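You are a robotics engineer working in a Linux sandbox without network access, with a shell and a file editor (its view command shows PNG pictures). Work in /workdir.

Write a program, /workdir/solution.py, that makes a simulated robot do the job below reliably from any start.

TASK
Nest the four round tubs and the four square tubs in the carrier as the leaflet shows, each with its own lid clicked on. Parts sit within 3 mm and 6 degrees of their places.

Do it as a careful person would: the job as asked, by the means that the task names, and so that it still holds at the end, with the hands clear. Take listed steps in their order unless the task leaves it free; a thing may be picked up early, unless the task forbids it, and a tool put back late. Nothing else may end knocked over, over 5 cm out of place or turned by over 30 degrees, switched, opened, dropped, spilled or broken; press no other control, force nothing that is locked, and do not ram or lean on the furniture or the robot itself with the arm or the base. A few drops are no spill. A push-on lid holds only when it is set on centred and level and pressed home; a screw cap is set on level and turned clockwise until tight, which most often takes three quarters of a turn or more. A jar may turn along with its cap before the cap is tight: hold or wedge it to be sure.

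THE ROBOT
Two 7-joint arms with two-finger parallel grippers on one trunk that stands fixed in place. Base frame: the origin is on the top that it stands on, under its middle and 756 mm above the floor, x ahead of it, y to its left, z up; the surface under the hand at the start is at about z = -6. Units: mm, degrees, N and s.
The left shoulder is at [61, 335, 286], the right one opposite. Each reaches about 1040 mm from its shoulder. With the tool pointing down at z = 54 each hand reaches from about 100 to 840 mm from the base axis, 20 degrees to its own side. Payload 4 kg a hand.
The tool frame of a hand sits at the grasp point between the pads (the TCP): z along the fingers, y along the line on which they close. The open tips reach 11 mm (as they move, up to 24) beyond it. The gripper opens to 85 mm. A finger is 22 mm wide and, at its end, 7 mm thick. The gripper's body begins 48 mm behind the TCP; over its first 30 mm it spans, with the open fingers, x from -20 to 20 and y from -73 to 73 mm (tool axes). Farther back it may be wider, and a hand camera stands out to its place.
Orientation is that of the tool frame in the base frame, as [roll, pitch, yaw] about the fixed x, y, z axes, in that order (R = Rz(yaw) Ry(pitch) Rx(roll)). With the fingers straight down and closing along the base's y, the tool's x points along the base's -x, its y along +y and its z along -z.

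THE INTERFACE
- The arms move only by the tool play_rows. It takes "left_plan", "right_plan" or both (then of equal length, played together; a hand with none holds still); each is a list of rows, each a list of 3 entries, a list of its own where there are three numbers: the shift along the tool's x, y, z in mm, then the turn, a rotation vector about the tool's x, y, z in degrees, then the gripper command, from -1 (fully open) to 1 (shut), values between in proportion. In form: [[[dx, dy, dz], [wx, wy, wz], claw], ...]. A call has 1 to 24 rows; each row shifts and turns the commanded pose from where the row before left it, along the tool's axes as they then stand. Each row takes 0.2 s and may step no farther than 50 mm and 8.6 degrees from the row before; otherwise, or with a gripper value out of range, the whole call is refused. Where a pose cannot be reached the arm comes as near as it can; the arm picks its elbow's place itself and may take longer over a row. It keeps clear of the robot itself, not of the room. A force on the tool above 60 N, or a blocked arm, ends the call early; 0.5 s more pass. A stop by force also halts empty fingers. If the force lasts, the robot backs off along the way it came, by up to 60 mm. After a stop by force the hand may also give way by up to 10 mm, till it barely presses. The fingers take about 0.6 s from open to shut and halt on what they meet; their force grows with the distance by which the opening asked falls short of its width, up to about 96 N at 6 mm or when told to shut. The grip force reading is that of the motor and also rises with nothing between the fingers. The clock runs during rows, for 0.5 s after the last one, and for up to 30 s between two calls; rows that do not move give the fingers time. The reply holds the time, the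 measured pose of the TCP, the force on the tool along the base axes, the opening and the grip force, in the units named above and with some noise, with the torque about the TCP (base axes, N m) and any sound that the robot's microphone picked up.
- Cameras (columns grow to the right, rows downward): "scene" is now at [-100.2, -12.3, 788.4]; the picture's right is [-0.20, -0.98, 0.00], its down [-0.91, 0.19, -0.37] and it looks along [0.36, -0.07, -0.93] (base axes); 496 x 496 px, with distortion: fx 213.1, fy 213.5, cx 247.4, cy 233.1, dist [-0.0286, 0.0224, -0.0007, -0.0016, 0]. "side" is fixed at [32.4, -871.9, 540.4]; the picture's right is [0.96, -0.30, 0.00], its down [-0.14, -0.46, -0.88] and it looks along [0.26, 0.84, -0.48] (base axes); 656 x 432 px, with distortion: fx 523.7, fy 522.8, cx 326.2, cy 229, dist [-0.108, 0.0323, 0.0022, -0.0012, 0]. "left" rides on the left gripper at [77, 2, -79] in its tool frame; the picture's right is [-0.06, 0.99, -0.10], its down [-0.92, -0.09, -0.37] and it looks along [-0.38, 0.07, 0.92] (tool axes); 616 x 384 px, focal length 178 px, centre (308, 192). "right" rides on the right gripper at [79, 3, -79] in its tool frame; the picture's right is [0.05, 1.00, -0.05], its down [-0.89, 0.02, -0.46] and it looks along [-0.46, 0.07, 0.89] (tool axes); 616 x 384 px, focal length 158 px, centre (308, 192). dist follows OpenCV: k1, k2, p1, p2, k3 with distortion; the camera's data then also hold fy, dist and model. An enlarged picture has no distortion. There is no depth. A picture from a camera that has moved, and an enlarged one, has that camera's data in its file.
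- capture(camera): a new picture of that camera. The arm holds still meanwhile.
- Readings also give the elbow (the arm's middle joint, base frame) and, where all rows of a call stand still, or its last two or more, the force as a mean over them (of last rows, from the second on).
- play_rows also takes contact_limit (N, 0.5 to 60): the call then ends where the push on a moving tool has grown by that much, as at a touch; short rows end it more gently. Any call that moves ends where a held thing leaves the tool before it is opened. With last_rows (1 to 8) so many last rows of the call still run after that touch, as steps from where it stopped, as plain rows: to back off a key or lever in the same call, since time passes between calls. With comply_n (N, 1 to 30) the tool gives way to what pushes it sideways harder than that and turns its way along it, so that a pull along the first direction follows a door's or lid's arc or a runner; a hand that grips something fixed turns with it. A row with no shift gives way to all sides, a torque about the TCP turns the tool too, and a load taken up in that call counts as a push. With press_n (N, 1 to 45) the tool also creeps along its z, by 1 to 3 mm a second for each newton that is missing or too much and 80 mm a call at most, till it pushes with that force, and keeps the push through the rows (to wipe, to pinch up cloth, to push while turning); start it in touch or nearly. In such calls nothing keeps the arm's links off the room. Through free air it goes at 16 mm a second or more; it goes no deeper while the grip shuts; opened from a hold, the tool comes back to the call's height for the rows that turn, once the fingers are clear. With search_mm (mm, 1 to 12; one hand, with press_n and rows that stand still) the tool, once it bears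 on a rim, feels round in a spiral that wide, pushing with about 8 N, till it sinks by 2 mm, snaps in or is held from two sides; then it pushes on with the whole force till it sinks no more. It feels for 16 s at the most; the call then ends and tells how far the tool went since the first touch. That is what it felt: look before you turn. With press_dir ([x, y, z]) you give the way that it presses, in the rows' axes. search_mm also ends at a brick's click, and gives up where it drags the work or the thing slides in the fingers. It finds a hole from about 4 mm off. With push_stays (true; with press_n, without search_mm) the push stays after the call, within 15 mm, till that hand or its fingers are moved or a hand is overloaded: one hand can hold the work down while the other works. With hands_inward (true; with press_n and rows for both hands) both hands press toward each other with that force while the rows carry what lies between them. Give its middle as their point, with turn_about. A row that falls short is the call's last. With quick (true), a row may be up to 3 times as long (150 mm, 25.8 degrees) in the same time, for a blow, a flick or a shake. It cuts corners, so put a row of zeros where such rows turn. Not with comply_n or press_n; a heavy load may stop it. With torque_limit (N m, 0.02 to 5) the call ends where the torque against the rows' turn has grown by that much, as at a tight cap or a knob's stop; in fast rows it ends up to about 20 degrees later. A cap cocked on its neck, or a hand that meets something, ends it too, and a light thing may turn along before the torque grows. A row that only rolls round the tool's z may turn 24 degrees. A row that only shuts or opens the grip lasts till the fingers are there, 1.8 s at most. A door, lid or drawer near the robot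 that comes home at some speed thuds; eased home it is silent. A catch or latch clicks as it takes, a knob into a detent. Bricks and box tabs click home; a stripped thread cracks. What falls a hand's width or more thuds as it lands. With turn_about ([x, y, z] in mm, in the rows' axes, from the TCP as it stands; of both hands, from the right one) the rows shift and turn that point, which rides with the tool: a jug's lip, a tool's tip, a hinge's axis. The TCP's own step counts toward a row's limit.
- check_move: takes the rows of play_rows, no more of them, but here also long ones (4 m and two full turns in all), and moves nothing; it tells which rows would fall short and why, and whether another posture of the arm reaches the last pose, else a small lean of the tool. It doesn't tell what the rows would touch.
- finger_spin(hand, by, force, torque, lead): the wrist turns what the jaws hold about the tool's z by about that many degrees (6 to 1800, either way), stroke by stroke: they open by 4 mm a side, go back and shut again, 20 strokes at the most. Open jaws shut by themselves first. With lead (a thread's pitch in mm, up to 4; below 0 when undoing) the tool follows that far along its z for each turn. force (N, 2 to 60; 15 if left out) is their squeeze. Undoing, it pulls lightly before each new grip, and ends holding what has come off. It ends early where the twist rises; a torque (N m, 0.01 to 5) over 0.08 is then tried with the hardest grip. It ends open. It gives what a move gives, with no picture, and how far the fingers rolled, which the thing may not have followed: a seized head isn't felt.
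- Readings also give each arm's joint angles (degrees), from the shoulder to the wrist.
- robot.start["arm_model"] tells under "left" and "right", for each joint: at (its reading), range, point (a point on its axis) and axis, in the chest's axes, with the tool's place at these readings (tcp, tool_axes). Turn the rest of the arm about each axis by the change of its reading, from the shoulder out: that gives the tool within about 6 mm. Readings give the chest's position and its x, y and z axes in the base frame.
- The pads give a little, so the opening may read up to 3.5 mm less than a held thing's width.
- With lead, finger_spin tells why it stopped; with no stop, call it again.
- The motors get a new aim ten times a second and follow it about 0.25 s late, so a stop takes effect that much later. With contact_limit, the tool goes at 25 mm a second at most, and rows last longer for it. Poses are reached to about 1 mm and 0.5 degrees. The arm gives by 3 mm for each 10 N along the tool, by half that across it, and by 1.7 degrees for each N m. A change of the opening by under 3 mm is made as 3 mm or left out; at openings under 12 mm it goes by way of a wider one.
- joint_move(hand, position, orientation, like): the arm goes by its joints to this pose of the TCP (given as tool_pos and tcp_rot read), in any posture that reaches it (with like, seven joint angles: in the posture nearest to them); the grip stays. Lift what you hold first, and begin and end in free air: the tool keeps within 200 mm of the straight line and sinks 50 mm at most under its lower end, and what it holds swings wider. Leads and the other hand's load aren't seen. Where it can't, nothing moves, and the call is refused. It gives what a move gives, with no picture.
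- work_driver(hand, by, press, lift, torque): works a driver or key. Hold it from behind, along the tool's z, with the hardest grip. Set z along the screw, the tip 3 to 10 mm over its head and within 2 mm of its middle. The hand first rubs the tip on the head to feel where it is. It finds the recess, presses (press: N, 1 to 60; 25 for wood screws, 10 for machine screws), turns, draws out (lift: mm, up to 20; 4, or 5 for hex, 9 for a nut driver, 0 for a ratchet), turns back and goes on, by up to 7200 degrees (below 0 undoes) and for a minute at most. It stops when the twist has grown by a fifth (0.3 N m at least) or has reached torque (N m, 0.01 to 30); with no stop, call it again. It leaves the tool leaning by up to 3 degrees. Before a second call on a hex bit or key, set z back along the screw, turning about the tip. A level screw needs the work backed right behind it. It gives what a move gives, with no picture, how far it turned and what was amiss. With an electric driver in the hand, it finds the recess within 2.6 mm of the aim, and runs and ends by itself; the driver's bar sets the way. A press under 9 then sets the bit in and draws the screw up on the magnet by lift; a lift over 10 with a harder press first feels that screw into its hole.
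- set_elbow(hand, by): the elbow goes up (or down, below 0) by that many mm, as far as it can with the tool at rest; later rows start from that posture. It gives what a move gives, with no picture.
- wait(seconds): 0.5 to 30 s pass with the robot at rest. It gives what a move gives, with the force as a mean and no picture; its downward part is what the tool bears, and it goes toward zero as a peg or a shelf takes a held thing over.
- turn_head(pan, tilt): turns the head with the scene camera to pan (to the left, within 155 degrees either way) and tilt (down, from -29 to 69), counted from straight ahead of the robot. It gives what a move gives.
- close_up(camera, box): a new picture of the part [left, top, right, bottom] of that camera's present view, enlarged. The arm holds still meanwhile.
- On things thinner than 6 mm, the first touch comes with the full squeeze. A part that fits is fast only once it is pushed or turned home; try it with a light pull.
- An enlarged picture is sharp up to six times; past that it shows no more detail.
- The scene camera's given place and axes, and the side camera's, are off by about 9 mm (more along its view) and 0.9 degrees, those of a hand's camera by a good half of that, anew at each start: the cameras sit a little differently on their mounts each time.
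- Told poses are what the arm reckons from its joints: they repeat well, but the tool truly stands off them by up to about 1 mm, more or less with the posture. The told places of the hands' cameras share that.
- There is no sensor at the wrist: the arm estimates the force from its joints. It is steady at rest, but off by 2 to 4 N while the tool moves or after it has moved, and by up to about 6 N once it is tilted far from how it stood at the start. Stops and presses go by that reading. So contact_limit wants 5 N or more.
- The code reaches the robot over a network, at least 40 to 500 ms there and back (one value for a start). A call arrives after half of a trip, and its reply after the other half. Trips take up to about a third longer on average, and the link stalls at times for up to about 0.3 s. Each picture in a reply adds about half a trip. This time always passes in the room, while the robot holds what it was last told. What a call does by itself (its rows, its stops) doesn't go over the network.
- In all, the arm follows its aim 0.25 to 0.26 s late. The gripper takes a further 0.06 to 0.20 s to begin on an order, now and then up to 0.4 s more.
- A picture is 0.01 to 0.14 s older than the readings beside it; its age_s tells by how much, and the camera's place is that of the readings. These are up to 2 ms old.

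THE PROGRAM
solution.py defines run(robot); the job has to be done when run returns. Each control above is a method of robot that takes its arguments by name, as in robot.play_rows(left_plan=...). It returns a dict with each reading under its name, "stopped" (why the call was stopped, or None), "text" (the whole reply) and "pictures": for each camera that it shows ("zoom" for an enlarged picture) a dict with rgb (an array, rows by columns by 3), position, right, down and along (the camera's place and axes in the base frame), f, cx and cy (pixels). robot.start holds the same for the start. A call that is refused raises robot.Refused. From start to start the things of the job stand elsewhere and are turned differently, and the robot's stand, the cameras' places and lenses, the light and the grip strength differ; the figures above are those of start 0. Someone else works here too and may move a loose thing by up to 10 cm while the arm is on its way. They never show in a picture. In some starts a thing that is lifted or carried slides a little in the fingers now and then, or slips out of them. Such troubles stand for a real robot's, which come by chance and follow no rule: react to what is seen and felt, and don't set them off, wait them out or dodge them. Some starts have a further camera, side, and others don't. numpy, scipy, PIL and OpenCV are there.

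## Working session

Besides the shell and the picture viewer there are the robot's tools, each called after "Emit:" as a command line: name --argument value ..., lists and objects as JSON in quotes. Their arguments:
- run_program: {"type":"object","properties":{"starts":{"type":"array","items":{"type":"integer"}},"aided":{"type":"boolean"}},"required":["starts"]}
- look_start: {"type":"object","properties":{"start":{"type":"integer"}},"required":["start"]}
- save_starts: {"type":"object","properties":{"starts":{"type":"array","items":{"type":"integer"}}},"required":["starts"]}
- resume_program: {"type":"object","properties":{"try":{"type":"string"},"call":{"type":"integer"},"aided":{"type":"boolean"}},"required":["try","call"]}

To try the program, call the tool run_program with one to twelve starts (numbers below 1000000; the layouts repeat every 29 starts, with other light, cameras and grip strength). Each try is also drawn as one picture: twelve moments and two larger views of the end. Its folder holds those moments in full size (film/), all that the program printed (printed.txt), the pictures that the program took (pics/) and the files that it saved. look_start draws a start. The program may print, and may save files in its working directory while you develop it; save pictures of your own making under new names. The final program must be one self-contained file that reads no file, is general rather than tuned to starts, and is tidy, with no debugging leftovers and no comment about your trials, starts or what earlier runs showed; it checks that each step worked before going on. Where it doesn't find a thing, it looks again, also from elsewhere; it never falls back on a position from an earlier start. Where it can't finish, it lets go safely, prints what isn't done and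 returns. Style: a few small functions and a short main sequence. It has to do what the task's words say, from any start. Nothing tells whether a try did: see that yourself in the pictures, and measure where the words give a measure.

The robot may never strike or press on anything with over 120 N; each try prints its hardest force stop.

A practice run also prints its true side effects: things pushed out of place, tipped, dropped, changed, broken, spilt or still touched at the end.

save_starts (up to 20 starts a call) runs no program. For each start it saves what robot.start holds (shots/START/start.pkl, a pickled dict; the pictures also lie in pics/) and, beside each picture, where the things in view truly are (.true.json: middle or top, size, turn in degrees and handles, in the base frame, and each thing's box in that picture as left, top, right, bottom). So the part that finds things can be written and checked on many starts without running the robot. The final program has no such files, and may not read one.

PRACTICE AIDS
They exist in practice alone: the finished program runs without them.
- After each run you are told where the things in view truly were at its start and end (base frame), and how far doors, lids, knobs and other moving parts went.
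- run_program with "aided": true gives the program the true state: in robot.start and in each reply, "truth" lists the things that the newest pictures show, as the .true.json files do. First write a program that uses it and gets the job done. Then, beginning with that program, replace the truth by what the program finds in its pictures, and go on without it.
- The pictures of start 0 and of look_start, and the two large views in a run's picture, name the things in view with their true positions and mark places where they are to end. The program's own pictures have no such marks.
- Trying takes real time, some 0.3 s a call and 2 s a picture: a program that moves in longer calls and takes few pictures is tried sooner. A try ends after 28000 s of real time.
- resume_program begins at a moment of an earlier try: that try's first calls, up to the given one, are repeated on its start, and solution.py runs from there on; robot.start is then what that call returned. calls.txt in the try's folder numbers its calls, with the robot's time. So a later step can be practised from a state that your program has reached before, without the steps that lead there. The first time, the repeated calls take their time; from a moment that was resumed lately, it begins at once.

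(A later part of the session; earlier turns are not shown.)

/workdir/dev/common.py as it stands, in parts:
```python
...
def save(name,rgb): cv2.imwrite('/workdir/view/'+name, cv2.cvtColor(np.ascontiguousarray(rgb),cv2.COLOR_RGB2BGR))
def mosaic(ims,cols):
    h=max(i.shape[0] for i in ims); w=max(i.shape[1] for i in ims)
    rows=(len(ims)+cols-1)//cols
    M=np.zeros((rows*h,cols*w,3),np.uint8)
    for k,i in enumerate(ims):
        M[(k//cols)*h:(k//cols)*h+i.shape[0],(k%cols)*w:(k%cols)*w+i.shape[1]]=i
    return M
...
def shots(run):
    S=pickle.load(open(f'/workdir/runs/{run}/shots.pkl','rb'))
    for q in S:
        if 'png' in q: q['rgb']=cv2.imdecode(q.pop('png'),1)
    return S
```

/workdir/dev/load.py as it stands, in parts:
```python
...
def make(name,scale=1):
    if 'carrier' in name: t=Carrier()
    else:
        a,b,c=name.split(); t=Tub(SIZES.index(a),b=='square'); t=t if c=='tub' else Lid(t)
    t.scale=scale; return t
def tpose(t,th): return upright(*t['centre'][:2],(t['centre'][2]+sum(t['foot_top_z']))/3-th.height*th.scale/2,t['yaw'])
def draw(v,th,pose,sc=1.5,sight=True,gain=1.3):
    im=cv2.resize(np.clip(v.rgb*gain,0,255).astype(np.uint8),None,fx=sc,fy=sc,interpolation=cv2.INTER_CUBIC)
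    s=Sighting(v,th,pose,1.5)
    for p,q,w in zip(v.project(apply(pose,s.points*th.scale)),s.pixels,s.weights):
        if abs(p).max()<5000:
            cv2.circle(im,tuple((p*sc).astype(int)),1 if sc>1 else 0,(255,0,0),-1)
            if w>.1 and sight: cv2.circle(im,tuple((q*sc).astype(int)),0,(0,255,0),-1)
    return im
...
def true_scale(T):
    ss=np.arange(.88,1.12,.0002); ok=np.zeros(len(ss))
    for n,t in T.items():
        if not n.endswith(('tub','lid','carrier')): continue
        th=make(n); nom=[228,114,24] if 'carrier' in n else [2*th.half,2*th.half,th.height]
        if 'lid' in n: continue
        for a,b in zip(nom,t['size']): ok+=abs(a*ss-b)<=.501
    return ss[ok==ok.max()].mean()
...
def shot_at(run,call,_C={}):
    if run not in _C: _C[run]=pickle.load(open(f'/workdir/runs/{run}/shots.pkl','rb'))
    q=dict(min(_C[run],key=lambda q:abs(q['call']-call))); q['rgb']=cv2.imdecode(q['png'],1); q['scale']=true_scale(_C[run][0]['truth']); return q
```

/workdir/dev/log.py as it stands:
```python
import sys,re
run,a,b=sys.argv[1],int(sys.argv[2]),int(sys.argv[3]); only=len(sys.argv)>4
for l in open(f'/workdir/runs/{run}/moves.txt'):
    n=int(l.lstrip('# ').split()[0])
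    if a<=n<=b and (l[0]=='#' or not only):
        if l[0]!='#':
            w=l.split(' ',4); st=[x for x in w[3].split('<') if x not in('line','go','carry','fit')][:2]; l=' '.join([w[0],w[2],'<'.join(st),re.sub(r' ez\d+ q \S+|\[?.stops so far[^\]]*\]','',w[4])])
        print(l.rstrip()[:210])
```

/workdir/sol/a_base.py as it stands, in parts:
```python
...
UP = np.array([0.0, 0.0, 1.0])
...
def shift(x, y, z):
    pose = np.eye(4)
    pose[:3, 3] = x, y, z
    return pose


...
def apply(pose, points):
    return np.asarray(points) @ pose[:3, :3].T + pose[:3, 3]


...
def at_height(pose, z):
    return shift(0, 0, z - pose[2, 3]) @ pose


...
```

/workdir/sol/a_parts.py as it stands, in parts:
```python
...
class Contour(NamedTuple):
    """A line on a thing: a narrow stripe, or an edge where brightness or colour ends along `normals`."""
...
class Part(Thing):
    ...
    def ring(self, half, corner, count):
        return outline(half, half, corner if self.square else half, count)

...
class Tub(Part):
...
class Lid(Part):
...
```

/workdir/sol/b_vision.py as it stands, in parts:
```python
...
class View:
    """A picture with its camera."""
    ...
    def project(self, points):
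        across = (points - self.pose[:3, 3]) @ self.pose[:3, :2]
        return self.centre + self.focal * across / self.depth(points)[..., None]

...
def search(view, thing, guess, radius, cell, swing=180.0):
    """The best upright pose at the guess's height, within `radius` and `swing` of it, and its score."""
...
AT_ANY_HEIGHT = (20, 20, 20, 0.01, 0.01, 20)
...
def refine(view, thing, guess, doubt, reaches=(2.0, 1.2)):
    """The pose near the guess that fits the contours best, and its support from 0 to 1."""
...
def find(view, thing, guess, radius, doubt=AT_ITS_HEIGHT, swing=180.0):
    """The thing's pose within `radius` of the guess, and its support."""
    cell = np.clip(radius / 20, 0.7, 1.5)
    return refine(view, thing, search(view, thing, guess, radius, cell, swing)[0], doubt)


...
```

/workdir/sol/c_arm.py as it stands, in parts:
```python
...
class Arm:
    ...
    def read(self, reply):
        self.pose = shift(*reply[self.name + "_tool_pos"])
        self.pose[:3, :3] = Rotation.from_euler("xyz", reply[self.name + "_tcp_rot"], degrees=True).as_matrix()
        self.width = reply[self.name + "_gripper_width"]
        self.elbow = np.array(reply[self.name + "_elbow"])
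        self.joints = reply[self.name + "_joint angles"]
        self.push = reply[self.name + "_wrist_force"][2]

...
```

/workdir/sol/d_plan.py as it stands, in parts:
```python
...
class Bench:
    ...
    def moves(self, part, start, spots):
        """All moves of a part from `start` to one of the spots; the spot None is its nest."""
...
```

Emit:
run_program --starts '[1,7,12,14,15,16,17]' --aided true

```text
start 1: the program ran to its end; ended at 1089 s after 756 calls; force stops 0; side effects: none; picture: runs/017_start1/film.png
truly, at the start (base frame, mm): tub carrier middle [325.0, 194.0, 6.0], turned 90.0 degrees; tiny round tub middle [362.0, -187.0, 28.0], turned -143.0 degrees; small round tub middle [395.0, 17.0, 38.0], turned -126.0 degrees; medium round tub middle [291.0, 8.0, 48.0], turned -68.0 degrees; large round tub middle [193.0, -10.0, 58.0], turned -52.0 degrees; tiny square tub middle [467.0, 665.0, 28.0], turned 154.0 degrees; small square tub middle [483.0, 477.0, 38.0], turned -123.0 degrees; medium square tub middle [376.0, 469.0, 48.0], turned -131.0 degrees; large square tub middle [269.0, 473.0, 58.0], turned -4.0 degrees; tiny round lid middle [375.0, 669.0, 25.0], turned 90.0 degrees; small round lid middle [474.0, 584.0, 25.0], turned 63.0 degrees; medium round lid middle [295.0, -100.0, 25.0], turned 104.0 degrees; large round lid middle [172.0, -119.0, 25.0], turned 61.0 degrees; tiny square lid middle [288.0, -213.0, 25.0], turned 34.0 degrees; small square lid middle [387.0, -112.0, 25.0], turned -171.0 degrees; medium square lid middle [377.0, 581.0, 25.0], turned 177.0 degrees
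truly, at the end (base frame, mm): tub carrier middle [325.0, 194.0, 6.0], turned 90.0 degrees; tiny round tub middle [326.0, 135.0, 21.0], turned -101.0 degrees; small round tub middle [326.0, 135.0, 28.0], turned -143.0 degrees; medium round tub middle [326.0, 136.0, 35.0], turned -70.0 degrees; large round tub middle [326.0, 135.0, 42.0], turned -54.0 degrees; tiny square tub middle [325.0, 254.0, 21.0], turned 91.0 degrees; small square tub middle [325.0, 255.0, 28.0], turned 90.0 degrees; medium square tub middle [325.0, 256.0, 35.0], turned 180.0 degrees; large square tub middle [324.0, 255.0, 42.0], turned 0.0 degrees; tiny round lid middle [326.0, 135.0, 39.0], turned 74.0 degrees; small round lid middle [326.0, 135.0, 56.0], turned -40.0 degrees; medium round lid middle [326.0, 136.0, 73.0], turned 120.0 degrees; large round lid middle [326.0, 135.0, 90.0], turned 106.0 degrees; tiny square lid middle [325.0, 254.0, 39.0], turned 90.0 degrees; small square lid middle [325.0, 255.0, 56.0], turned -90.0 degrees; medium square lid middle [325.0, 256.0, 73.0], turned -180.0 degrees
END 1.6 1.6 2.5 2.5 1.6 1.6 1.6 1.6 1.2 1.7 1.7 0.7 0.7 0.3 0.3
real 1433 cpu 32 pics 152

start 7: the program ran to its end; ended at 1042 s after 864 calls; force stops 0; side effects: none; picture: runs/017_start7/film.png
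truly, at the start (base frame, mm): tub carrier middle [324.0, 226.0, 12.0], turned 173.0 degrees; tiny round tub middle [404.0, 648.0, 35.0], turned -12.0 degrees; small round tub middle [290.0, 410.0, 45.0], turned -129.0 degrees; medium round tub middle [391.0, 444.0, 55.0], turned -125.0 degrees; large round tub middle [484.0, 411.0, 66.0], turned 159.0 degrees; tiny square tub middle [305.0, 623.0, 35.0], turned -92.0 degrees; small square tub middle [198.0, 39.0, 45.0], turned -111.0 degrees; medium square tub middle [292.0, 43.0, 55.0], turned 179.0 degrees; large square tub middle [392.0, 45.0, 66.0], turned 90.0 degrees; tiny round lid middle [296.0, -159.0, 32.0], turned -34.0 degrees; small round lid middle [195.0, -40.0, 32.0], turned -131.0 degrees; medium round lid middle [298.0, -55.0, 32.0], turned 175.0 degrees; large round lid middle [399.0, -94.0, 32.0], turned 106.0 degrees; tiny square lid middle [226.0, -163.0, 32.0], turned 55.0 degrees; small square lid middle [292.0, 543.0, 32.0], turned 85.0 degrees; medium square lid middle [395.0, 540.0, 32.0], turned 90.0 degrees
truly, at the end (base frame, mm): tub carrier middle [324.0, 226.0, 12.0], turned 173.0 degrees; tiny round tub middle [386.0, 219.0, 28.0], turned 12.0 degrees; small round tub middle [386.0, 219.0, 35.0], turned -166.0 degrees; medium round tub middle [386.0, 219.0, 42.0], turned -162.0 degrees; large round tub middle [385.0, 219.0, 49.0], turned 122.0 degrees; tiny square tub middle [264.0, 233.0, 28.0], turned -96.0 degrees; small square tub middle [263.0, 233.0, 35.0], turned -6.0 degrees; medium square tub middle [261.0, 234.0, 42.0], turned 174.0 degrees; large square tub middle [262.0, 233.0, 49.0], turned 83.0 degrees; tiny round lid middle [386.0, 219.0, 45.0], turned -56.0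 degrees; small round lid middle [386.0, 219.0, 63.0], turned -78.0 degrees; medium round lid middle [386.0, 219.0, 80.0], turned -148.0 degrees; large round lid middle [385.0, 219.0, 98.0], turned 129.0 degrees; tiny square lid middle [264.0, 233.0, 45.0], turned -6.0 degrees; small square lid middle [263.0, 233.0, 63.0], turned -96.0 degrees; medium square lid middle [261.0, 234.0, 80.0], turned -7.0 degrees
medium square tub: it is not where it was
END 0.5 0.5 1.2 1.2 1.2 1.2 1.2 1.2 1.2 2.2 2.2 0.5 0.5 1.0 1.0
real 1315 cpu 37 pics 174

start 12: the program ran to its end; ended at 1348 s after 1013 calls; force stops 0; side effects: none; picture: runs/017_start12/film.png
truly, at the start (base frame, mm): tub carrier middle [295.0, 269.0, 7.0], turned -51.0 degrees; tiny round tub middle [136.0, 684.0, 29.0], turned 149.0 degrees; small round tub middle [150.0, 469.0, 38.0], turned 114.0 degrees; medium round tub middle [255.0, 487.0, 48.0], turned -54.0 degrees; large round tub middle [363.0, 502.0, 58.0], turned 6.0 degrees; tiny square tub middle [264.0, 705.0, 29.0], turned 153.0 degrees; small square tub middle [210.0, 22.0, 38.0], turned 122.0 degrees; medium square tub middle [296.0, 26.0, 48.0], turned -80.0 degrees; large square tub middle [411.0, 16.0, 58.0], turned 2.0 degrees; tiny round lid middle [320.0, -184.0, 26.0], turned -71.0 degrees; small round lid middle [130.0, 593.0, 26.0], turned -166.0 degrees; medium round lid middle [292.0, -72.0, 26.0], turned 116.0 degrees; large round lid middle [352.0, 645.0, 26.0], turned -132.0 degrees; tiny square lid middle [193.0, -173.0, 26.0], turned -75.0 degrees; small square lid middle [197.0, -69.0, 26.0], turned 146.0 degrees; medium square lid middle [250.0, 600.0, 26.0], turned -67.0 degrees
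truly, at the end (base frame, mm): tub carrier middle [295.0, 269.0, 7.0], turned -51.0 degrees; tiny round tub middle [258.0, 317.0, 22.0], turned 160.0 degrees; small round tub middle [258.0, 316.0, 29.0], turned 50.0 degrees; medium round tub middle [258.0, 315.0, 36.0], turned -104.0 degrees; large round tub middle [259.0, 315.0, 42.0], turned -61.0 degrees; tiny square tub middle [332.0, 223.0, 22.0], turned 129.0 degrees; small square tub middle [332.0, 224.0, 29.0], turned 129.0 degrees; medium square tub middle [332.0, 222.0, 36.0], turned -50.0 degrees; large square tub middle [332.0, 223.0, 42.0], turned 39.0 degrees; tiny round lid middle [258.0, 317.0, 39.0], turned -15.0 degrees; small round lid middle [258.0, 316.0, 56.0], turned 98.0 degrees; medium round lid middle [258.0, 315.0, 73.0], turned 140.0 degrees; large round lid middle [259.0, 315.0, 89.0], turned 86.0 degrees; tiny square lid middle [332.0, 223.0, 39.0], turned -141.0 degrees; small square lid middle [332.0, 224.0, 56.0], turned 129.0 degrees; medium square lid middle [332.0, 222.0, 73.0], turned -141.0 degrees
large square lid: it does not go over the rim
END 1.1 1.1 0.2 0.2 1.1 1.1 2.1 2.1 0.2 1.1 1.1 0.9 0.9 0.2 0.2
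real 1662 cpu 52 pics 187

start 14: the program ran to its end; ended at 826 s after 697 calls; force stops 0; side effects: none; picture: runs/017_start14/film.png
truly, at the start (base frame, mm): tub carrier middle [284.0, 139.0, 11.0], turned -23.0 degrees; tiny round tub middle [359.0, 11.0, 32.0], turned -112.0 degrees; small round tub middle [202.0, -172.0, 41.0], turned 179.0 degrees; medium round tub middle [339.0, -178.0, 50.0], turned -52.0 degrees; large round tub middle [433.0, -176.0, 59.0], turned -150.0 degrees; tiny square tub middle [397.0, 374.0, 32.0], turned -109.0 degrees; small square tub middle [325.0, 589.0, 41.0], turned -83.0 degrees; medium square tub middle [412.0, 573.0, 50.0], turned -69.0 degrees; large square tub middle [538.0, 543.0, 59.0], turned 31.0 degrees; tiny round lid middle [338.0, 398.0, 30.0], turned -117.0 degrees; small round lid middle [203.0, -100.0, 30.0], turned -4.0 degrees; medium round lid middle [398.0, 455.0, 30.0], turned 140.0 degrees; large round lid middle [525.0, 405.0, 30.0], turned -101.0 degrees; tiny square lid middle [236.0, -19.0, 30.0], turned -22.0 degrees; small square lid middle [319.0, 503.0, 30.0], turned -41.0 degrees; medium square lid middle [302.0, -74.0, 30.0], turned -95.0 degrees
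truly, at the end (base frame, mm): tub carrier middle [284.0, 139.0, 11.0], turned -23.0 degrees; tiny round tub middle [235.0, 160.0, 25.0], turned -49.0 degrees; small round tub middle [235.0, 160.0, 31.0], turned -142.0 degrees; medium round tub middle [235.0, 161.0, 37.0], turned 16.0 degrees; large round tub middle [235.0, 160.0, 44.0], turned -98.0 degrees; tiny square tub middle [334.0, 119.0, 25.0], turned -113.0 degrees; small square tub middle [333.0, 120.0, 31.0], turned -113.0 degrees; medium square tub middle [333.0, 120.0, 37.0], turned -113.0 degrees; large square tub middle [334.0, 119.0, 44.0], turned -23.0 degrees; tiny round lid middle [235.0, 160.0, 40.0], turned -140.0 degrees; small round lid middle [235.0, 160.0, 56.0], turned 64.0 degrees; medium round lid middle [235.0, 161.0, 71.0], turned 133.0 degrees; large round lid middle [235.0, 160.0, 86.0], turned -104.0 degrees; tiny square lid middle [334.0, 119.0, 40.0], turned -23.0 degrees; small square lid middle [333.0, 120.0, 56.0], turned -113.0 degrees; medium square lid middle [333.0, 120.0, 71.0], turned -23.0 degrees
END 0.4 0.4 1.1 1.1 0.4 0.4 0.4 0.4 1.1 2.0 2.0 2.0 2.0 1.1 1.1
real 1117 cpu 35 pics 155

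start 15: the program ran to its end; ended at 1099 s after 880 calls; force stops 0; side effects: none; picture: runs/017_start15/film.png
truly, at the start (base frame, mm): tub carrier middle [278.0, 247.0, 5.0], turned 150.0 degrees; tiny round tub middle [291.0, -164.0, 26.0], turned -145.0 degrees; small round tub middle [185.0, 482.0, 36.0], turned 144.0 degrees; medium round tub middle [267.0, 500.0, 46.0], turned -116.0 degrees; large round tub middle [375.0, 492.0, 56.0], turned 6.0 degrees; tiny square tub middle [281.0, 675.0, 26.0], turned 123.0 degrees; small square tub middle [225.0, 39.0, 36.0], turned 95.0 degrees; medium square tub middle [304.0, 27.0, 46.0], turned 90.0 degrees; large square tub middle [400.0, 21.0, 56.0], turned 179.0 degrees; tiny round lid middle [220.0, -127.0, 24.0], turned -173.0 degrees; small round lid middle [173.0, 574.0, 24.0], turned 58.0 degrees; medium round lid middle [261.0, 599.0, 24.0], turned -8.0 degrees; large round lid middle [354.0, 630.0, 24.0], turned 139.0 degrees; tiny square lid middle [159.0, 661.0, 24.0], turned 84.0 degrees; small square lid middle [192.0, -63.0, 24.0], turned 16.0 degrees; medium square lid middle [301.0, -79.0, 24.0], turned 90.0 degrees
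truly, at the end (base frame, mm): tub carrier middle [279.0, 247.0, 5.0], turned 150.0 degrees; tiny round tub middle [328.0, 218.0, 20.0], turned 160.0 degrees; small round tub middle [329.0, 217.0, 27.0], turned 114.0 degrees; medium round tub middle [329.0, 217.0, 34.0], turned -177.0 degrees; large round tub middle [328.0, 217.0, 41.0], turned -40.0 degrees; tiny square tub middle [229.0, 276.0, 20.0], turned 59.0 degrees; small square tub middle [229.0, 276.0, 27.0], turned 59.0 degrees; medium square tub middle [229.0, 277.0, 34.0], turned 59.0 degrees; large square tub middle [228.0, 276.0, 41.0], turned 150.0 degrees; tiny round lid middle [328.0, 218.0, 38.0], turned -126.0 degrees; small round lid middle [329.0, 217.0, 54.0], turned -18.0 degrees; medium round lid middle [329.0, 217.0, 71.0], turned -84.0 degrees; large round lid middle [328.0, 217.0, 88.0], turned 18.0 degrees; tiny square lid middle [229.0, 276.0, 37.0], turned -32.0 degrees; small square lid middle [229.0, 276.0, 54.0], turned -31.0 degrees; medium square lid middle [229.0, 277.0, 71.0], turned 149.0 degrees
END 2.2 2.2 1.2 1.2 1.2 1.2 2.2 2.2 0.5 1.2 1.2 1.2 1.2 1.2 1.2
real 1426 cpu 38 pics 166

start 16: the program ran to its end; ended at 915 s after 780 calls; force stops 0; side effects: none; picture: runs/017_start16/film.png
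truly, at the start (base frame, mm): tub carrier middle [320.0, -2.0, 11.0], turned 99.0 degrees; tiny round tub middle [260.0, 383.0, 32.0], turned 11.0 degrees; small round tub middle [275.0, 192.0, 42.0], turned 44.0 degrees; medium round tub middle [352.0, 217.0, 51.0], turned -141.0 degrees; large round tub middle [455.0, 230.0, 60.0], turned -175.0 degrees; tiny square tub middle [382.0, -431.0, 32.0], turned 108.0 degrees; small square tub middle [241.0, -239.0, 42.0], turned -123.0 degrees; medium square tub middle [365.0, -235.0, 51.0], turned -56.0 degrees; large square tub middle [461.0, -218.0, 60.0], turned 102.0 degrees; tiny round lid middle [356.0, 385.0, 30.0], turned 54.0 degrees; small round lid middle [257.0, -325.0, 30.0], turned 102.0 degrees; medium round lid middle [344.0, 312.0, 30.0], turned 10.0 degrees; large round lid middle [453.0, -366.0, 30.0], turned 47.0 degrees; tiny square lid middle [272.0, -427.0, 30.0], turned 27.0 degrees; small square lid middle [267.0, 279.0, 30.0], turned 10.0 degrees; medium square lid middle [349.0, -338.0, 30.0], turned 163.0 degrees
truly, at the end (base frame, mm): tub carrier middle [320.0, -2.0, 11.0], turned 99.0 degrees; tiny round tub middle [329.0, -57.0, 26.0], turned 5.0 degrees; small round tub middle [329.0, -57.0, 32.0], turned 5.0 degrees; medium round tub middle [329.0, -57.0, 39.0], turned -177.0 degrees; large round tub middle [328.0, -57.0, 45.0], turned 148.0 degrees; tiny square tub middle [312.0, 53.0, 26.0], turned -172.0 degrees; small square tub middle [312.0, 53.0, 32.0], turned -172.0 degrees; medium square tub middle [313.0, 53.0, 39.0], turned -82.0 degrees; large square tub middle [312.0, 53.0, 45.0], turned 98.0 degrees; tiny round lid middle [329.0, -57.0, 42.0], turned -26.0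 degrees; small round lid middle [329.0, -57.0, 58.0], turned 124.0 degrees; medium round lid middle [329.0, -57.0, 73.0], turned -40.0 degrees; large round lid middle [328.0, -57.0, 89.0], turned 55.0 degrees; tiny square lid middle [312.0, 53.0, 42.0], turned 8.0 degrees; small square lid middle [312.0, 53.0, 58.0], turned 8.0 degrees; medium square lid middle [313.0, 53.0, 73.0], turned -82.0 degrees
END 0.8 0.8 0.6 0.6 0.6 0.6 0.6 0.6 0.8 1.7 1.7 0.8 0.8 0.8 0.8
real 1206 cpu 37 pics 162

start 17: the program ran to its end; ended at 1006 s after 835 calls; force stops 0; side effects: none; picture: runs/017_start17/film.png
truly, at the start (base frame, mm): tub carrier middle [296.0, 215.0, 5.0], turned -28.0 degrees; tiny round tub middle [374.0, -168.0, 28.0], turned 103.0 degrees; small round tub middle [379.0, 39.0, 38.0], turned 164.0 degrees; medium round tub middle [290.0, 14.0, 47.0], turned 8.0 degrees; large round tub middle [167.0, 9.0, 56.0], turned 26.0 degrees; tiny square tub middle [385.0, 539.0, 28.0], turned 1.0 degrees; small square tub middle [483.0, 333.0, 38.0], turned 160.0 degrees; medium square tub middle [380.0, 351.0, 47.0], turned -92.0 degrees; large square tub middle [273.0, 399.0, 56.0], turned -107.0 degrees; tiny round lid middle [293.0, -147.0, 26.0], turned 51.0 degrees; small round lid middle [460.0, 421.0, 26.0], turned -30.0 degrees; medium round lid middle [393.0, 467.0, 26.0], turned 117.0 degrees; large round lid middle [287.0, 514.0, 26.0], turned -97.0 degrees; tiny square lid middle [496.0, 523.0, 26.0], turned 143.0 degrees; small square lid middle [404.0, -49.0, 26.0], turned 117.0 degrees; medium square lid middle [289.0, -76.0, 26.0], turned -93.0 degrees
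truly, at the end (base frame, mm): tub carrier middle [296.0, 215.0, 5.0], turned -28.0 degrees; tiny round tub middle [250.0, 241.0, 19.0], turned 153.0 degrees; small round tub middle [249.0, 240.0, 25.0], turned -102.0 degrees; medium round tub middle [248.0, 241.0, 31.0], turned 72.0 degrees; large round tub middle [248.0, 241.0, 38.0], turned 58.0 degrees; tiny square tub middle [343.0, 189.0, 19.0], turned -28.0 degrees; small square tub middle [343.0, 189.0, 25.0], turned 61.0 degrees; medium square tub middle [343.0, 190.0, 31.0], turned -119.0 degrees; large square tub middle [344.0, 189.0, 38.0], turned -119.0 degrees; tiny round lid middle [250.0, 241.0, 35.0], turned 127.0 degrees; small round lid middle [249.0, 240.0, 50.0], turned -11.0 degrees; medium round lid middle [248.0, 241.0, 65.0], turned 91.0 degrees; large round lid middle [248.0, 241.0, 81.0], turned -153.0 degrees; tiny square lid middle [343.0, 189.0, 35.0], turned 152.0 degrees; small square lid middle [343.0, 189.0, 50.0], turned 151.0 degrees; medium square lid middle [343.0, 190.0, 65.0], turned -29.0 degrees
END 0.8 0.8 0.8 0.8 0.7 0.7 1.8 1.8 0.8 0.7 0.7 0.9 0.9 0.9 0.9
real 1366 cpu 43 pics 166
```

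```bash
cd /workdir && rm -rf sol_014 && cp -r sol sol_017; cat > dev/resid.py <<'E'
import re,sys,glob,numpy as np
np.set_printoptions(precision=1,suppress=True,linewidth=200)
for run in sorted(glob.glob(f'/workdir/runs/{sys.argv[1]}*')):
    R={}; part=None; last=''; 
    for l in open(run+'/moves.txt'):
        w=l.split()
        if l[0]=='#':
            if w[2]=='move': part=' '.join(w[3:6])
            if w[2]=='nest' and ' '.join(w[3:6])==part and fresh and part.split()[::2]!=['tiny','tub']:
                R.setdefault((w[10][0],w[5]),[]).append(eval(w[9])); fresh=False
        elif 'let_go' in l: fresh=True
    t=open(run+'/moves.txt').read()
    print(run.split('start')[1],'shift',t.count('jaws<grasp<shift'),'nudge',t.count('jaws<nudge'),'caught',t.count('caught'),' '.join(f'{k[0]}{k[1]}:{len(v)} {np.mean(v,0)}±{np.std(v,0)}' for k,v in sorted(R.items())))
E
python3 dev/resid.py 017; n=$(grep TROUBLE runs/017_start12/moves.txt | awk '{print $2}'); python3 dev/log.py 017_start12 $((n-45)) $((n+75)) x | grep -v -E " see |seek" | cut -c1-140
```

```text
1 shift 3 nudge 0 caught 0 llid:7 [ 0.2 -0.1]±[0.4 0.4] ltub:5 [-0.1 -0.2]±[0.2 0.5] rlid:3 [0.4 0.1]±[0.2 0.5] rtub:2 [-0.1  0. ]±[0.3 0.2]
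12 shift 6 nudge 1 caught 8 llid:4 [0.5 0.4]±[0.3 0.2] ltub:5 [-0.1  0. ]±[0.5 0.6] rlid:7 [ 0.2 -0.1]±[0.4 0.4] rtub:4 [-0.6 -0.3]±[0.5 0.1]
14 shift 1 nudge 0 caught 1 llid:6 [ 0.1 -0.3]±[0.6 0.2] ltub:6 [-0.3 -0.5]±[0.6 0.5] rlid:2 [ 0.5 -0.4]±[0.  0.1] rtub:1 [-0.6  0.1]±[0. 0.]
15 shift 3 nudge 2 caught 4 llid:6 [ 0.2 -0.5]±[0.6 0.6] ltub:3 [-0. -0.]±[0.4 0.2] rlid:5 [0.5 0. ]±[0.5 0.3] rtub:3 [ 0.4 -0.2]±[0.1 0.3]
16 shift 3 nudge 1 caught 2 llid:7 [0.8 0.2]±[0.6 0.7] ltub:7 [ 0.2 -0.3]±[0.3 0.3] rlid:3 [ 0.1 -0.1]±[0.1 0.5]
17 shift 4 nudge 1 caught 0 llid:2 [0.7 0.2]±[0.2 0.1] ltub:4 [0.1 0.1]±[0.3 0.4] rlid:9 [ 0.3 -0.8]±[0.5 0.8] rtub:3 [0.4 0.1]±[0.3 0.4]
7 shift 8 nudge 1 caught 0 llid:6 [ 0.5 -0.1]±[0.5 0.2] ltub:5 [ 0.1 -0.4]±[0.4 0.6] rlid:7 [ 0.4 -0.8]±[0.4 1.7] rtub:4 [ 0.2 -0.4]±[0.6 0.1]
# 825 nest large square tub 0.35 0.38 resid [5.9,0.9] right at[337.7,226.9,41.5] ERR[4.7,3.9,-0.5] a-0.1
# 826 held large square lid 0.65 0.65 0.09 [0.1,-0.7,-0.1] at[271.6,172.5,134.1]
# 829 held large square lid 0.67 0.67 0.14 [-0.2,-0.3,-1.1] at[338.3,226.7,110.0]
# 839 caught [0.2,0.1,6.9]
# 844 caught [0.3,1.3,6.7]
# 853 caught [0.6,0.8,6.7]
# 859 caught [-1.0,-0.2,6.5]
# 865 caught [-0.1,-1.2,6.6]
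# 868 caught [0.4,-1.0,6.4]
# 869 TROUBLE large square lid it does not go over the rim
# 871 held large square lid 0.63 0.64 0.65 [0.1,0.3,0.2] at[338.1,226.4,133.4]
# 874 held large square lid 0.65 0.65 0.84 [-0.1,-0.1,1.2] at[296.3,25.8,74.9]
# 890 move large square lid 1.04 left 0 280.67 309.71 False
# 902 held large square lid 0.66 0.65 0.86 [-0.5,0.6,-0.4] at[296.1,26.9,134.3]
# 904 nest large square tub 0.50 -0.25 resid [-0.1,5.2] left at[333.0,223.6,41.5] ERR[0.0,-0.4,-0.5] a-0.0
# 905 held large square lid 0.60 0.60 0.81 [0.2,-0.2,-0.5] at[287.7,287.1,134.9]
# 908 held large square lid 0.62 0.61 0.37 [0.3,0.0,0.4] at[333.1,224.2,110.2]
# 917 down large square lid [-0.6,0.0,-0.4]
# 928 nest large square lid 0.76 -0.29 resid [0.2,0.7] left at[332.3,223.2,88.7]
# 928 error large square lid [-0.8,0.2] -0.27
# 928 error large square lid [-0.8,0.2] -0.27
# 928 error large square lid [-0.8,0.2] -0.27
# 928 error large square lid [-0.8,0.2] -0.27
# 928 move large round lid 19.62 left 0 105.00 310.49 True
# 941 held large round lid 0.70 0.70 0.14 [0.2,0.4,0.5] at[352.0,645.4,135.2] ERR[-0.0,-0.6,-0.8]
```

```bash
cd /workdir && python3 - <<'E'
exec(open('/workdir/dev/load.py').read())
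q=shot_at('017_start12',825); v=View(q,q['error']); th=make('large square tub',q['scale']); P=tpose(q['truth'][th.name],th)
p,s=find(v,th,P,9,AT_ANY_HEIGHT,swing=20); print((p-P)[:3,3],s, search(v,th,P,9,.7,20)[1], search(v,th,P,2,.7,3)[1])
p2,s2=refine(v,th,P,AT_ANY_HEIGHT); print((p2-P)[:3,3],s2)
bad=shift(4.7,3.9,0)@P; print(refine(v,th,bad,AT_ANY_HEIGHT)[1],search(v,th,bad,2,.7,3)[1])
save('a.png',mosaic([draw(v,th,bad,1.1),draw(v,th,p2,1.1)],2))
E
```

```text
[ 4.63  3.87 -0.19] 0.35504094 0.32597226 0.28175926
[ 0.16  0.14 -0.26] 0.36995867
0.35261875 0.32350302
```

View /workdir/view/a.png

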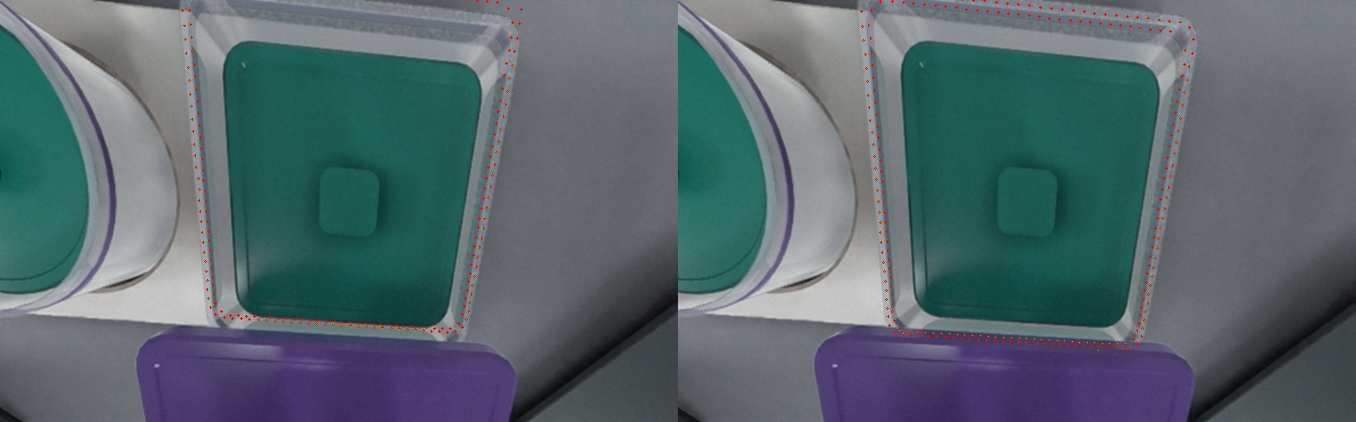

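```bash
cd /workdir && for s in 1 7 12 14 15 16 17; do grep -E "^# [0-9]+ nest" runs/017_start$s/moves.txt | awk -v s=$s '{split(substr($10,2,length($10)-2),a,","); if (a[1]^2+a[2]^2>4.5) print s,$2,$4,$5,$6,$7,$10,$11,$13}'; done | tr '\n' ';'; echo; cat > dev/held_eval.py <<'E'
exec(open('/workdir/dev/load.py').read())
G={}
def contours(self, eye, count):
    top,n=self.ring(self.half+G['t'],7.9,count); foot,_=self.ring(self.half+G['f'],7.9,count); top=top+9.35*UP
    return [Contour(np.where(np.sum((eye-top)*n,1,keepdims=True)>0,foot,top),n,self.hue)]
Lid.contours=contours
D=[]
for run in sorted(glob.glob('/workdir/runs/017_*')):
    S=pickle.load(open(run+'/shots.pkl','rb')); sc=true_scale(S[0]['truth'])
    for q in S:
        k='held' if 'see_held' in q['stack'] else 'loose' if 'see_loose' in q['stack'] else 'nest' if 'centre' in q['stack'] else None
        if k and 'lid' in (q['part'] or '') and q['part'] in q['truth'] and 'take_stock' not in q['stack']:
            q['rgb']=cv2.imdecode(q['png'],1); th=make(q['part'],sc)
            D.append((k,View(q,q['error']),th,tpose(q['truth'][th.name],th),Rotation.from_euler('xyz',q['trot'],degrees=True).as_matrix()))
for t,f in ((0,0),(-.45,0),(-.45,-.45)):
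    G.update(t=t,f=f); R={}
    for k,v,th,P,Rm in D:
        p,s=refine(v,th,P,AT_ANY_HEIGHT); R.setdefault((k,th.level>1),[]).append([*((p-P)[:3,3]@Rm),s])
    print(t,f,' '.join(f'{k[0]}{"LS"[k[1]]}{np.mean(v,0)[[0,2,3]]}' for k,v in sorted(R.items())))
print({k:np.std(v,0) for k,v in R.items()})
E
timeout 570 python3 dev/held_eval.py
```

```text
7 164 large square tub 0.73 [-0.6,-2.6] right ERR[-1.2,-0.6,-0.7];7 209 large round tub 0.74 [-1.7,1.8] left ERR[1.2,0.6,-0.7];7 398 tiny square tub 0.34 [1.6,-2.0] right ERR[-1.6,-0.7,-1.1];7 408 tiny square tub 0.41 [-1.1,2.5] right ERR[-1.2,0.7,-1.1];7 422 medium round tub 0.72 [-1.9,-1.0] right ERR[-1.3,0.1,-0.8];7 422 tiny round tub 0.32 [-2.0,-1.2] right ERR[-3.0,0.6,-1.1];7 507 tiny square tub 0.38 [-2.0,1.6] right ERR[-3.4,-0.6,-1.1];7 553 medium round tub 0.72 [1.8,-1.2] left ERR[0.7,0.1,-0.8];7 553 small round tub 0.57 [2.0,-1.9] left ERR[1.4,1.2,-0.9];7 679 small square lid 0.57 [1.0,-4.7] right ERR[-5.4,0.4,-0.5];7 807 large round tub 0.57 [-1.0,-2.0] right ERR[-0.9,0.4,-0.7];12 825 large square tub 0.35 [5.9,0.9] right ERR[4.7,3.9,-0.5];12 904 large square tub 0.50 [-0.1,5.2] left ERR[0.0,-0.4,-0.5];16 418 tiny round lid 0.85 [1.6,1.5] left ERR[0.3,-0.5,-0.5];17 363 tiny round tub 0.48 [2.9,1.0] right ERR[-0.7,0.1,-0.7];17 373 tiny round tub 0.38 [-2.7,-1.2] right ERR[-1.6,0.4,-0.7];17 586 small round lid 0.43 [0.9,-2.9] right ERR[-3.0,-0.3,-0.3];17 600 medium round tub 0.71 [0.2,-2.3] right ERR[-0.4,-0.2,-0.1];
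0 0 heldL[-0.37 -0.05  0.66] heldS[-0.31 -0.17  0.66] looseL[-0.28 -0.38  0.72] looseS[-0.11 -0.41  0.88] nestL[0.15 0.59 0.77] nestS[0.11 2.19 0.84]
-0.45 0 heldL[-0.02 -0.99  0.66] heldS[ 0.31 -1.58  0.64] looseL[ 0.05 -1.58  0.72] looseS[ 0.46 -2.03  0.87] nestL[ 0.18 -1.09  0.77] nestS[ 0.16 -0.98  0.84]
-0.45 -0.45 heldL[ 0.48 -1.23  0.66] heldS[ 1.   -2.01  0.66] looseL[ 0.57 -1.96  0.72] looseS[ 1.23 -2.91  0.88] nestL[ 0.18 -1.09  0.77] nestS[ 0.16 -0.98  0.84]
{('loose', True): array([0.64, 0.46, 0.75, 0.05]), ('held', True): array([0.62, 0.48, 0.66, 0.05]), ('nest', True): array([0.67, 0.48, 0.78, 0.03]), ('loose', False): array([0.48, 0.52, 0.47, 0.06]), ('held', False): array([0.48, 0.62, 0.54, 0.05]), ('nest', False): array([0.46, 0.84, 0.65, 0.04])}
```

```bash
cd /workdir && python3 - <<'E'
exec(open('/workdir/dev/load.py').read())
ims=[]
for run,c,n in (('7',679,'small square lid'),('17',586,'small round lid'),('7',507,'tiny square tub'),('7',422,'tiny round tub')):
    q=shot_at('017_start'+run,c); v=View(q,q['error']); th=make(n,q['scale']); P=tpose(q['truth'][th.name],th)
    p,s=find(v,th,P,9,AT_ANY_HEIGHT,swing=20); print((p-P)[:3,3],s)
    p2,s2=refine(v,th,P,AT_ANY_HEIGHT); print('  ',(p2-P)[:3,3],s2)
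    ims.append(draw(v,th,p,1.05)[:,130:520])
save('a.png',mosaic(ims,4))
E
```

```text
[-5.43  0.39 -1.76] 0.5671480815262258
   [-1.01 -0.12 -2.01] 0.6893407969157203
[-2.87 -0.13  7.95] 0.4302581
   [-0.96  0.49 -1.48] 0.79583806
[-3.31 -0.51  2.97] 0.38246128
   [-0.98  1.17  8.68] 0.33644783
[-2.87  0.78  6.17] 0.31534755
   [-0.92  0.48  6.6 ] 0.29843113
```

View /workdir/view/a.png

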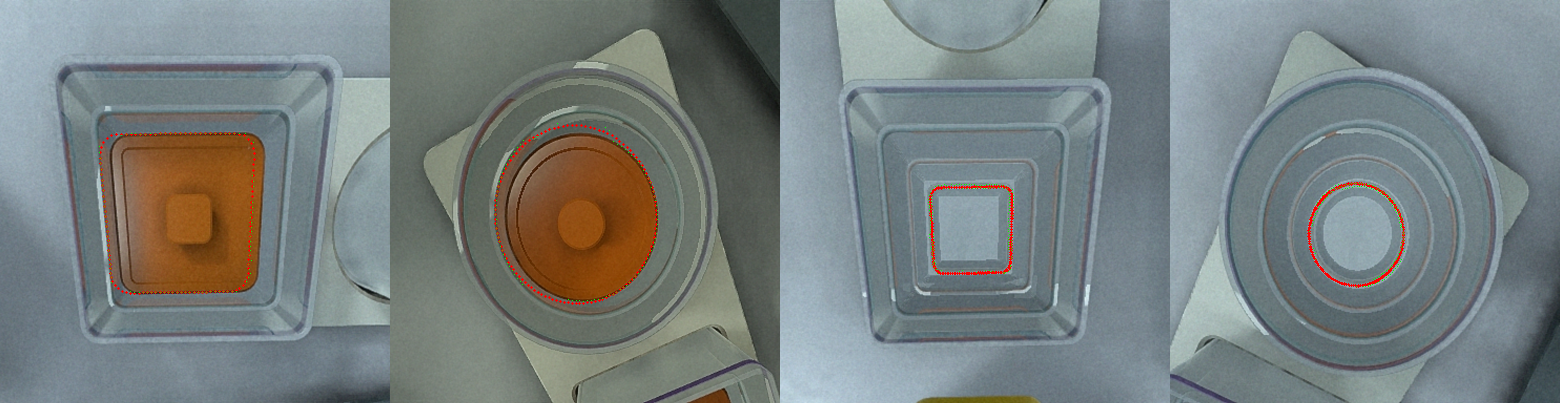

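```bash
cd /workdir && cat > dev/nestset.py <<'E'
exec(open('/workdir/dev/load.py').read())
def nestset(pat='01[457]_*'):
    for run in sorted(glob.glob('/workdir/runs/'+pat)):
        S=pickle.load(open(run+'/shots.pkl','rb')); sc=true_scale(S[0]['truth'])
        for q in [q for q in S if 'see_nest' in q['stack'] and 'see_carrier' not in q['stack']]:
            T=q['truth']; part=make(q['part'],sc); outer=Tub(0,part.square); outer.scale=sc; P=tpose(T[outer.name],outer)
            things=[Tub(l,part.square) for l in range(part.level+1)]
            if 'lid' in q['part'] and 'centre' in q['stack']: things[-1]=part
            out=[]
            for th in things:
                th.scale=sc
                if th.name in T and np.hypot(*(np.array(T[th.name]['centre'][:2])-P[:2,3]))<6 and not T[th.name]['tilt']:
                    th.pose=at_height(tpose(T[th.name],th),P[2,3]+th.rise*sc); out.append(th)
            def view(q=q):
                q['rgb']=cv2.imdecode(q['png'],1); return View(q,q['error'])
            if out: yield f"{run.split('/')[-1]}:{q['call']}",view,out
E
cat > /tmp/a.py <<'E'
exec(open('/workdir/dev/nestset.py').read())
rs=np.arange(12,23.1,.5); print('      ',' '.join('%4.1f'%r for r in rs)); seen=set(); ims=[]
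for name,view,things in nestset():
    th=things[-1]; key=(name.split('start')[1].split(':')[0],th.square)
    if th.name.startswith('tiny') and th.name.endswith('tub') and key not in seen:
        seen.add(key); v=view(); best=None
        t=np.arange(-26,26,.4); g=apply(th.pose,(np.stack(np.meshgrid(t,t,[3.0]),-1)[:,:,0])*th.scale)
        im=cv2.remap(v.rgb,(v.project(g)-.5).astype(np.float32),None,cv2.INTER_LINEAR).astype(float); im=np.clip((im-im.mean())*2.5+128,0,255).astype(np.uint8); ims.append(im)
        grey=v.rgb.mean(2).astype(np.float32); rings=np.array([th.ring(r,2,40)[0]+3*UP for r in rs])*th.scale
        for dx in np.arange(-2,2.1,.25):
            for dy in np.arange(-2,2.1,.25):
                pr=cv2.remap(grey,(v.project(apply(shift(dx,dy,0)@th.pose,rings))-.5).astype(np.float32),None,cv2.INTER_LINEAR).mean(1)
                s=-np.diff(pr[:12]).min()
                if best is None or s>best[0]: best=s,pr
        if len(seen)%3==0: print('%3s %d '%key,' '.join('%4.0f'%x for x in 100*best[1]/best[1][0]))
save('a.png',mosaic(ims,11))
E
python3 /tmp/a.py
```

```text
       12.0 12.5 13.0 13.5 14.0 14.5 15.0 15.5 16.0 16.5 17.0 17.5 18.0 18.5 19.0 19.5 20.0 20.5 21.0 21.5 22.0 22.5 23.0
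  1 0   100  100  100  100  100  101  101  101   90   81   79   78   78   78   78   82   86   84   79   81   87   93   92
 13 0   100  100  100  100  100  100  101   99   88   81   80   79   80   81   84   85   84   83   85   88   91   93   90
 20 0   100  100  100  100  100  100  101   99   86   81   81   83   84   84   85   81   80   83   84   84   83   85   87
  9 1   100  100  100  100  100  101  101  101   88   83   81   80   79   80   82   85   86   85   85   88   92   94   93
 12 1   100  100  100  100  100  100  101   99   87   81   80   79   79   79   78   83   87   84   83   86   91   95   94
  3 1   100  100  100  100  100  100  100   99   90   83   81   81   80   80   80   83   87   87   86   88   91   92   90
  8 0   100  100  100  100  100  100  100   99   88   80   79   78   78   77   77   81   87   83   79   82   86   89   87
 14 0   100  100  100  100  100  100  101  101   87   81   81   80   80   79   79   82   92   86   80   85   90   95   95
 16 1   100  100  100  100  100  100  101  101   91   83   80   80   79   79   80   84   85   86   85   86   92   95   94
 17 0   100  100  100  100  100  100  101  102   86   80   80   79   79   79   77   81   94   86   81   86   88   89   89
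```

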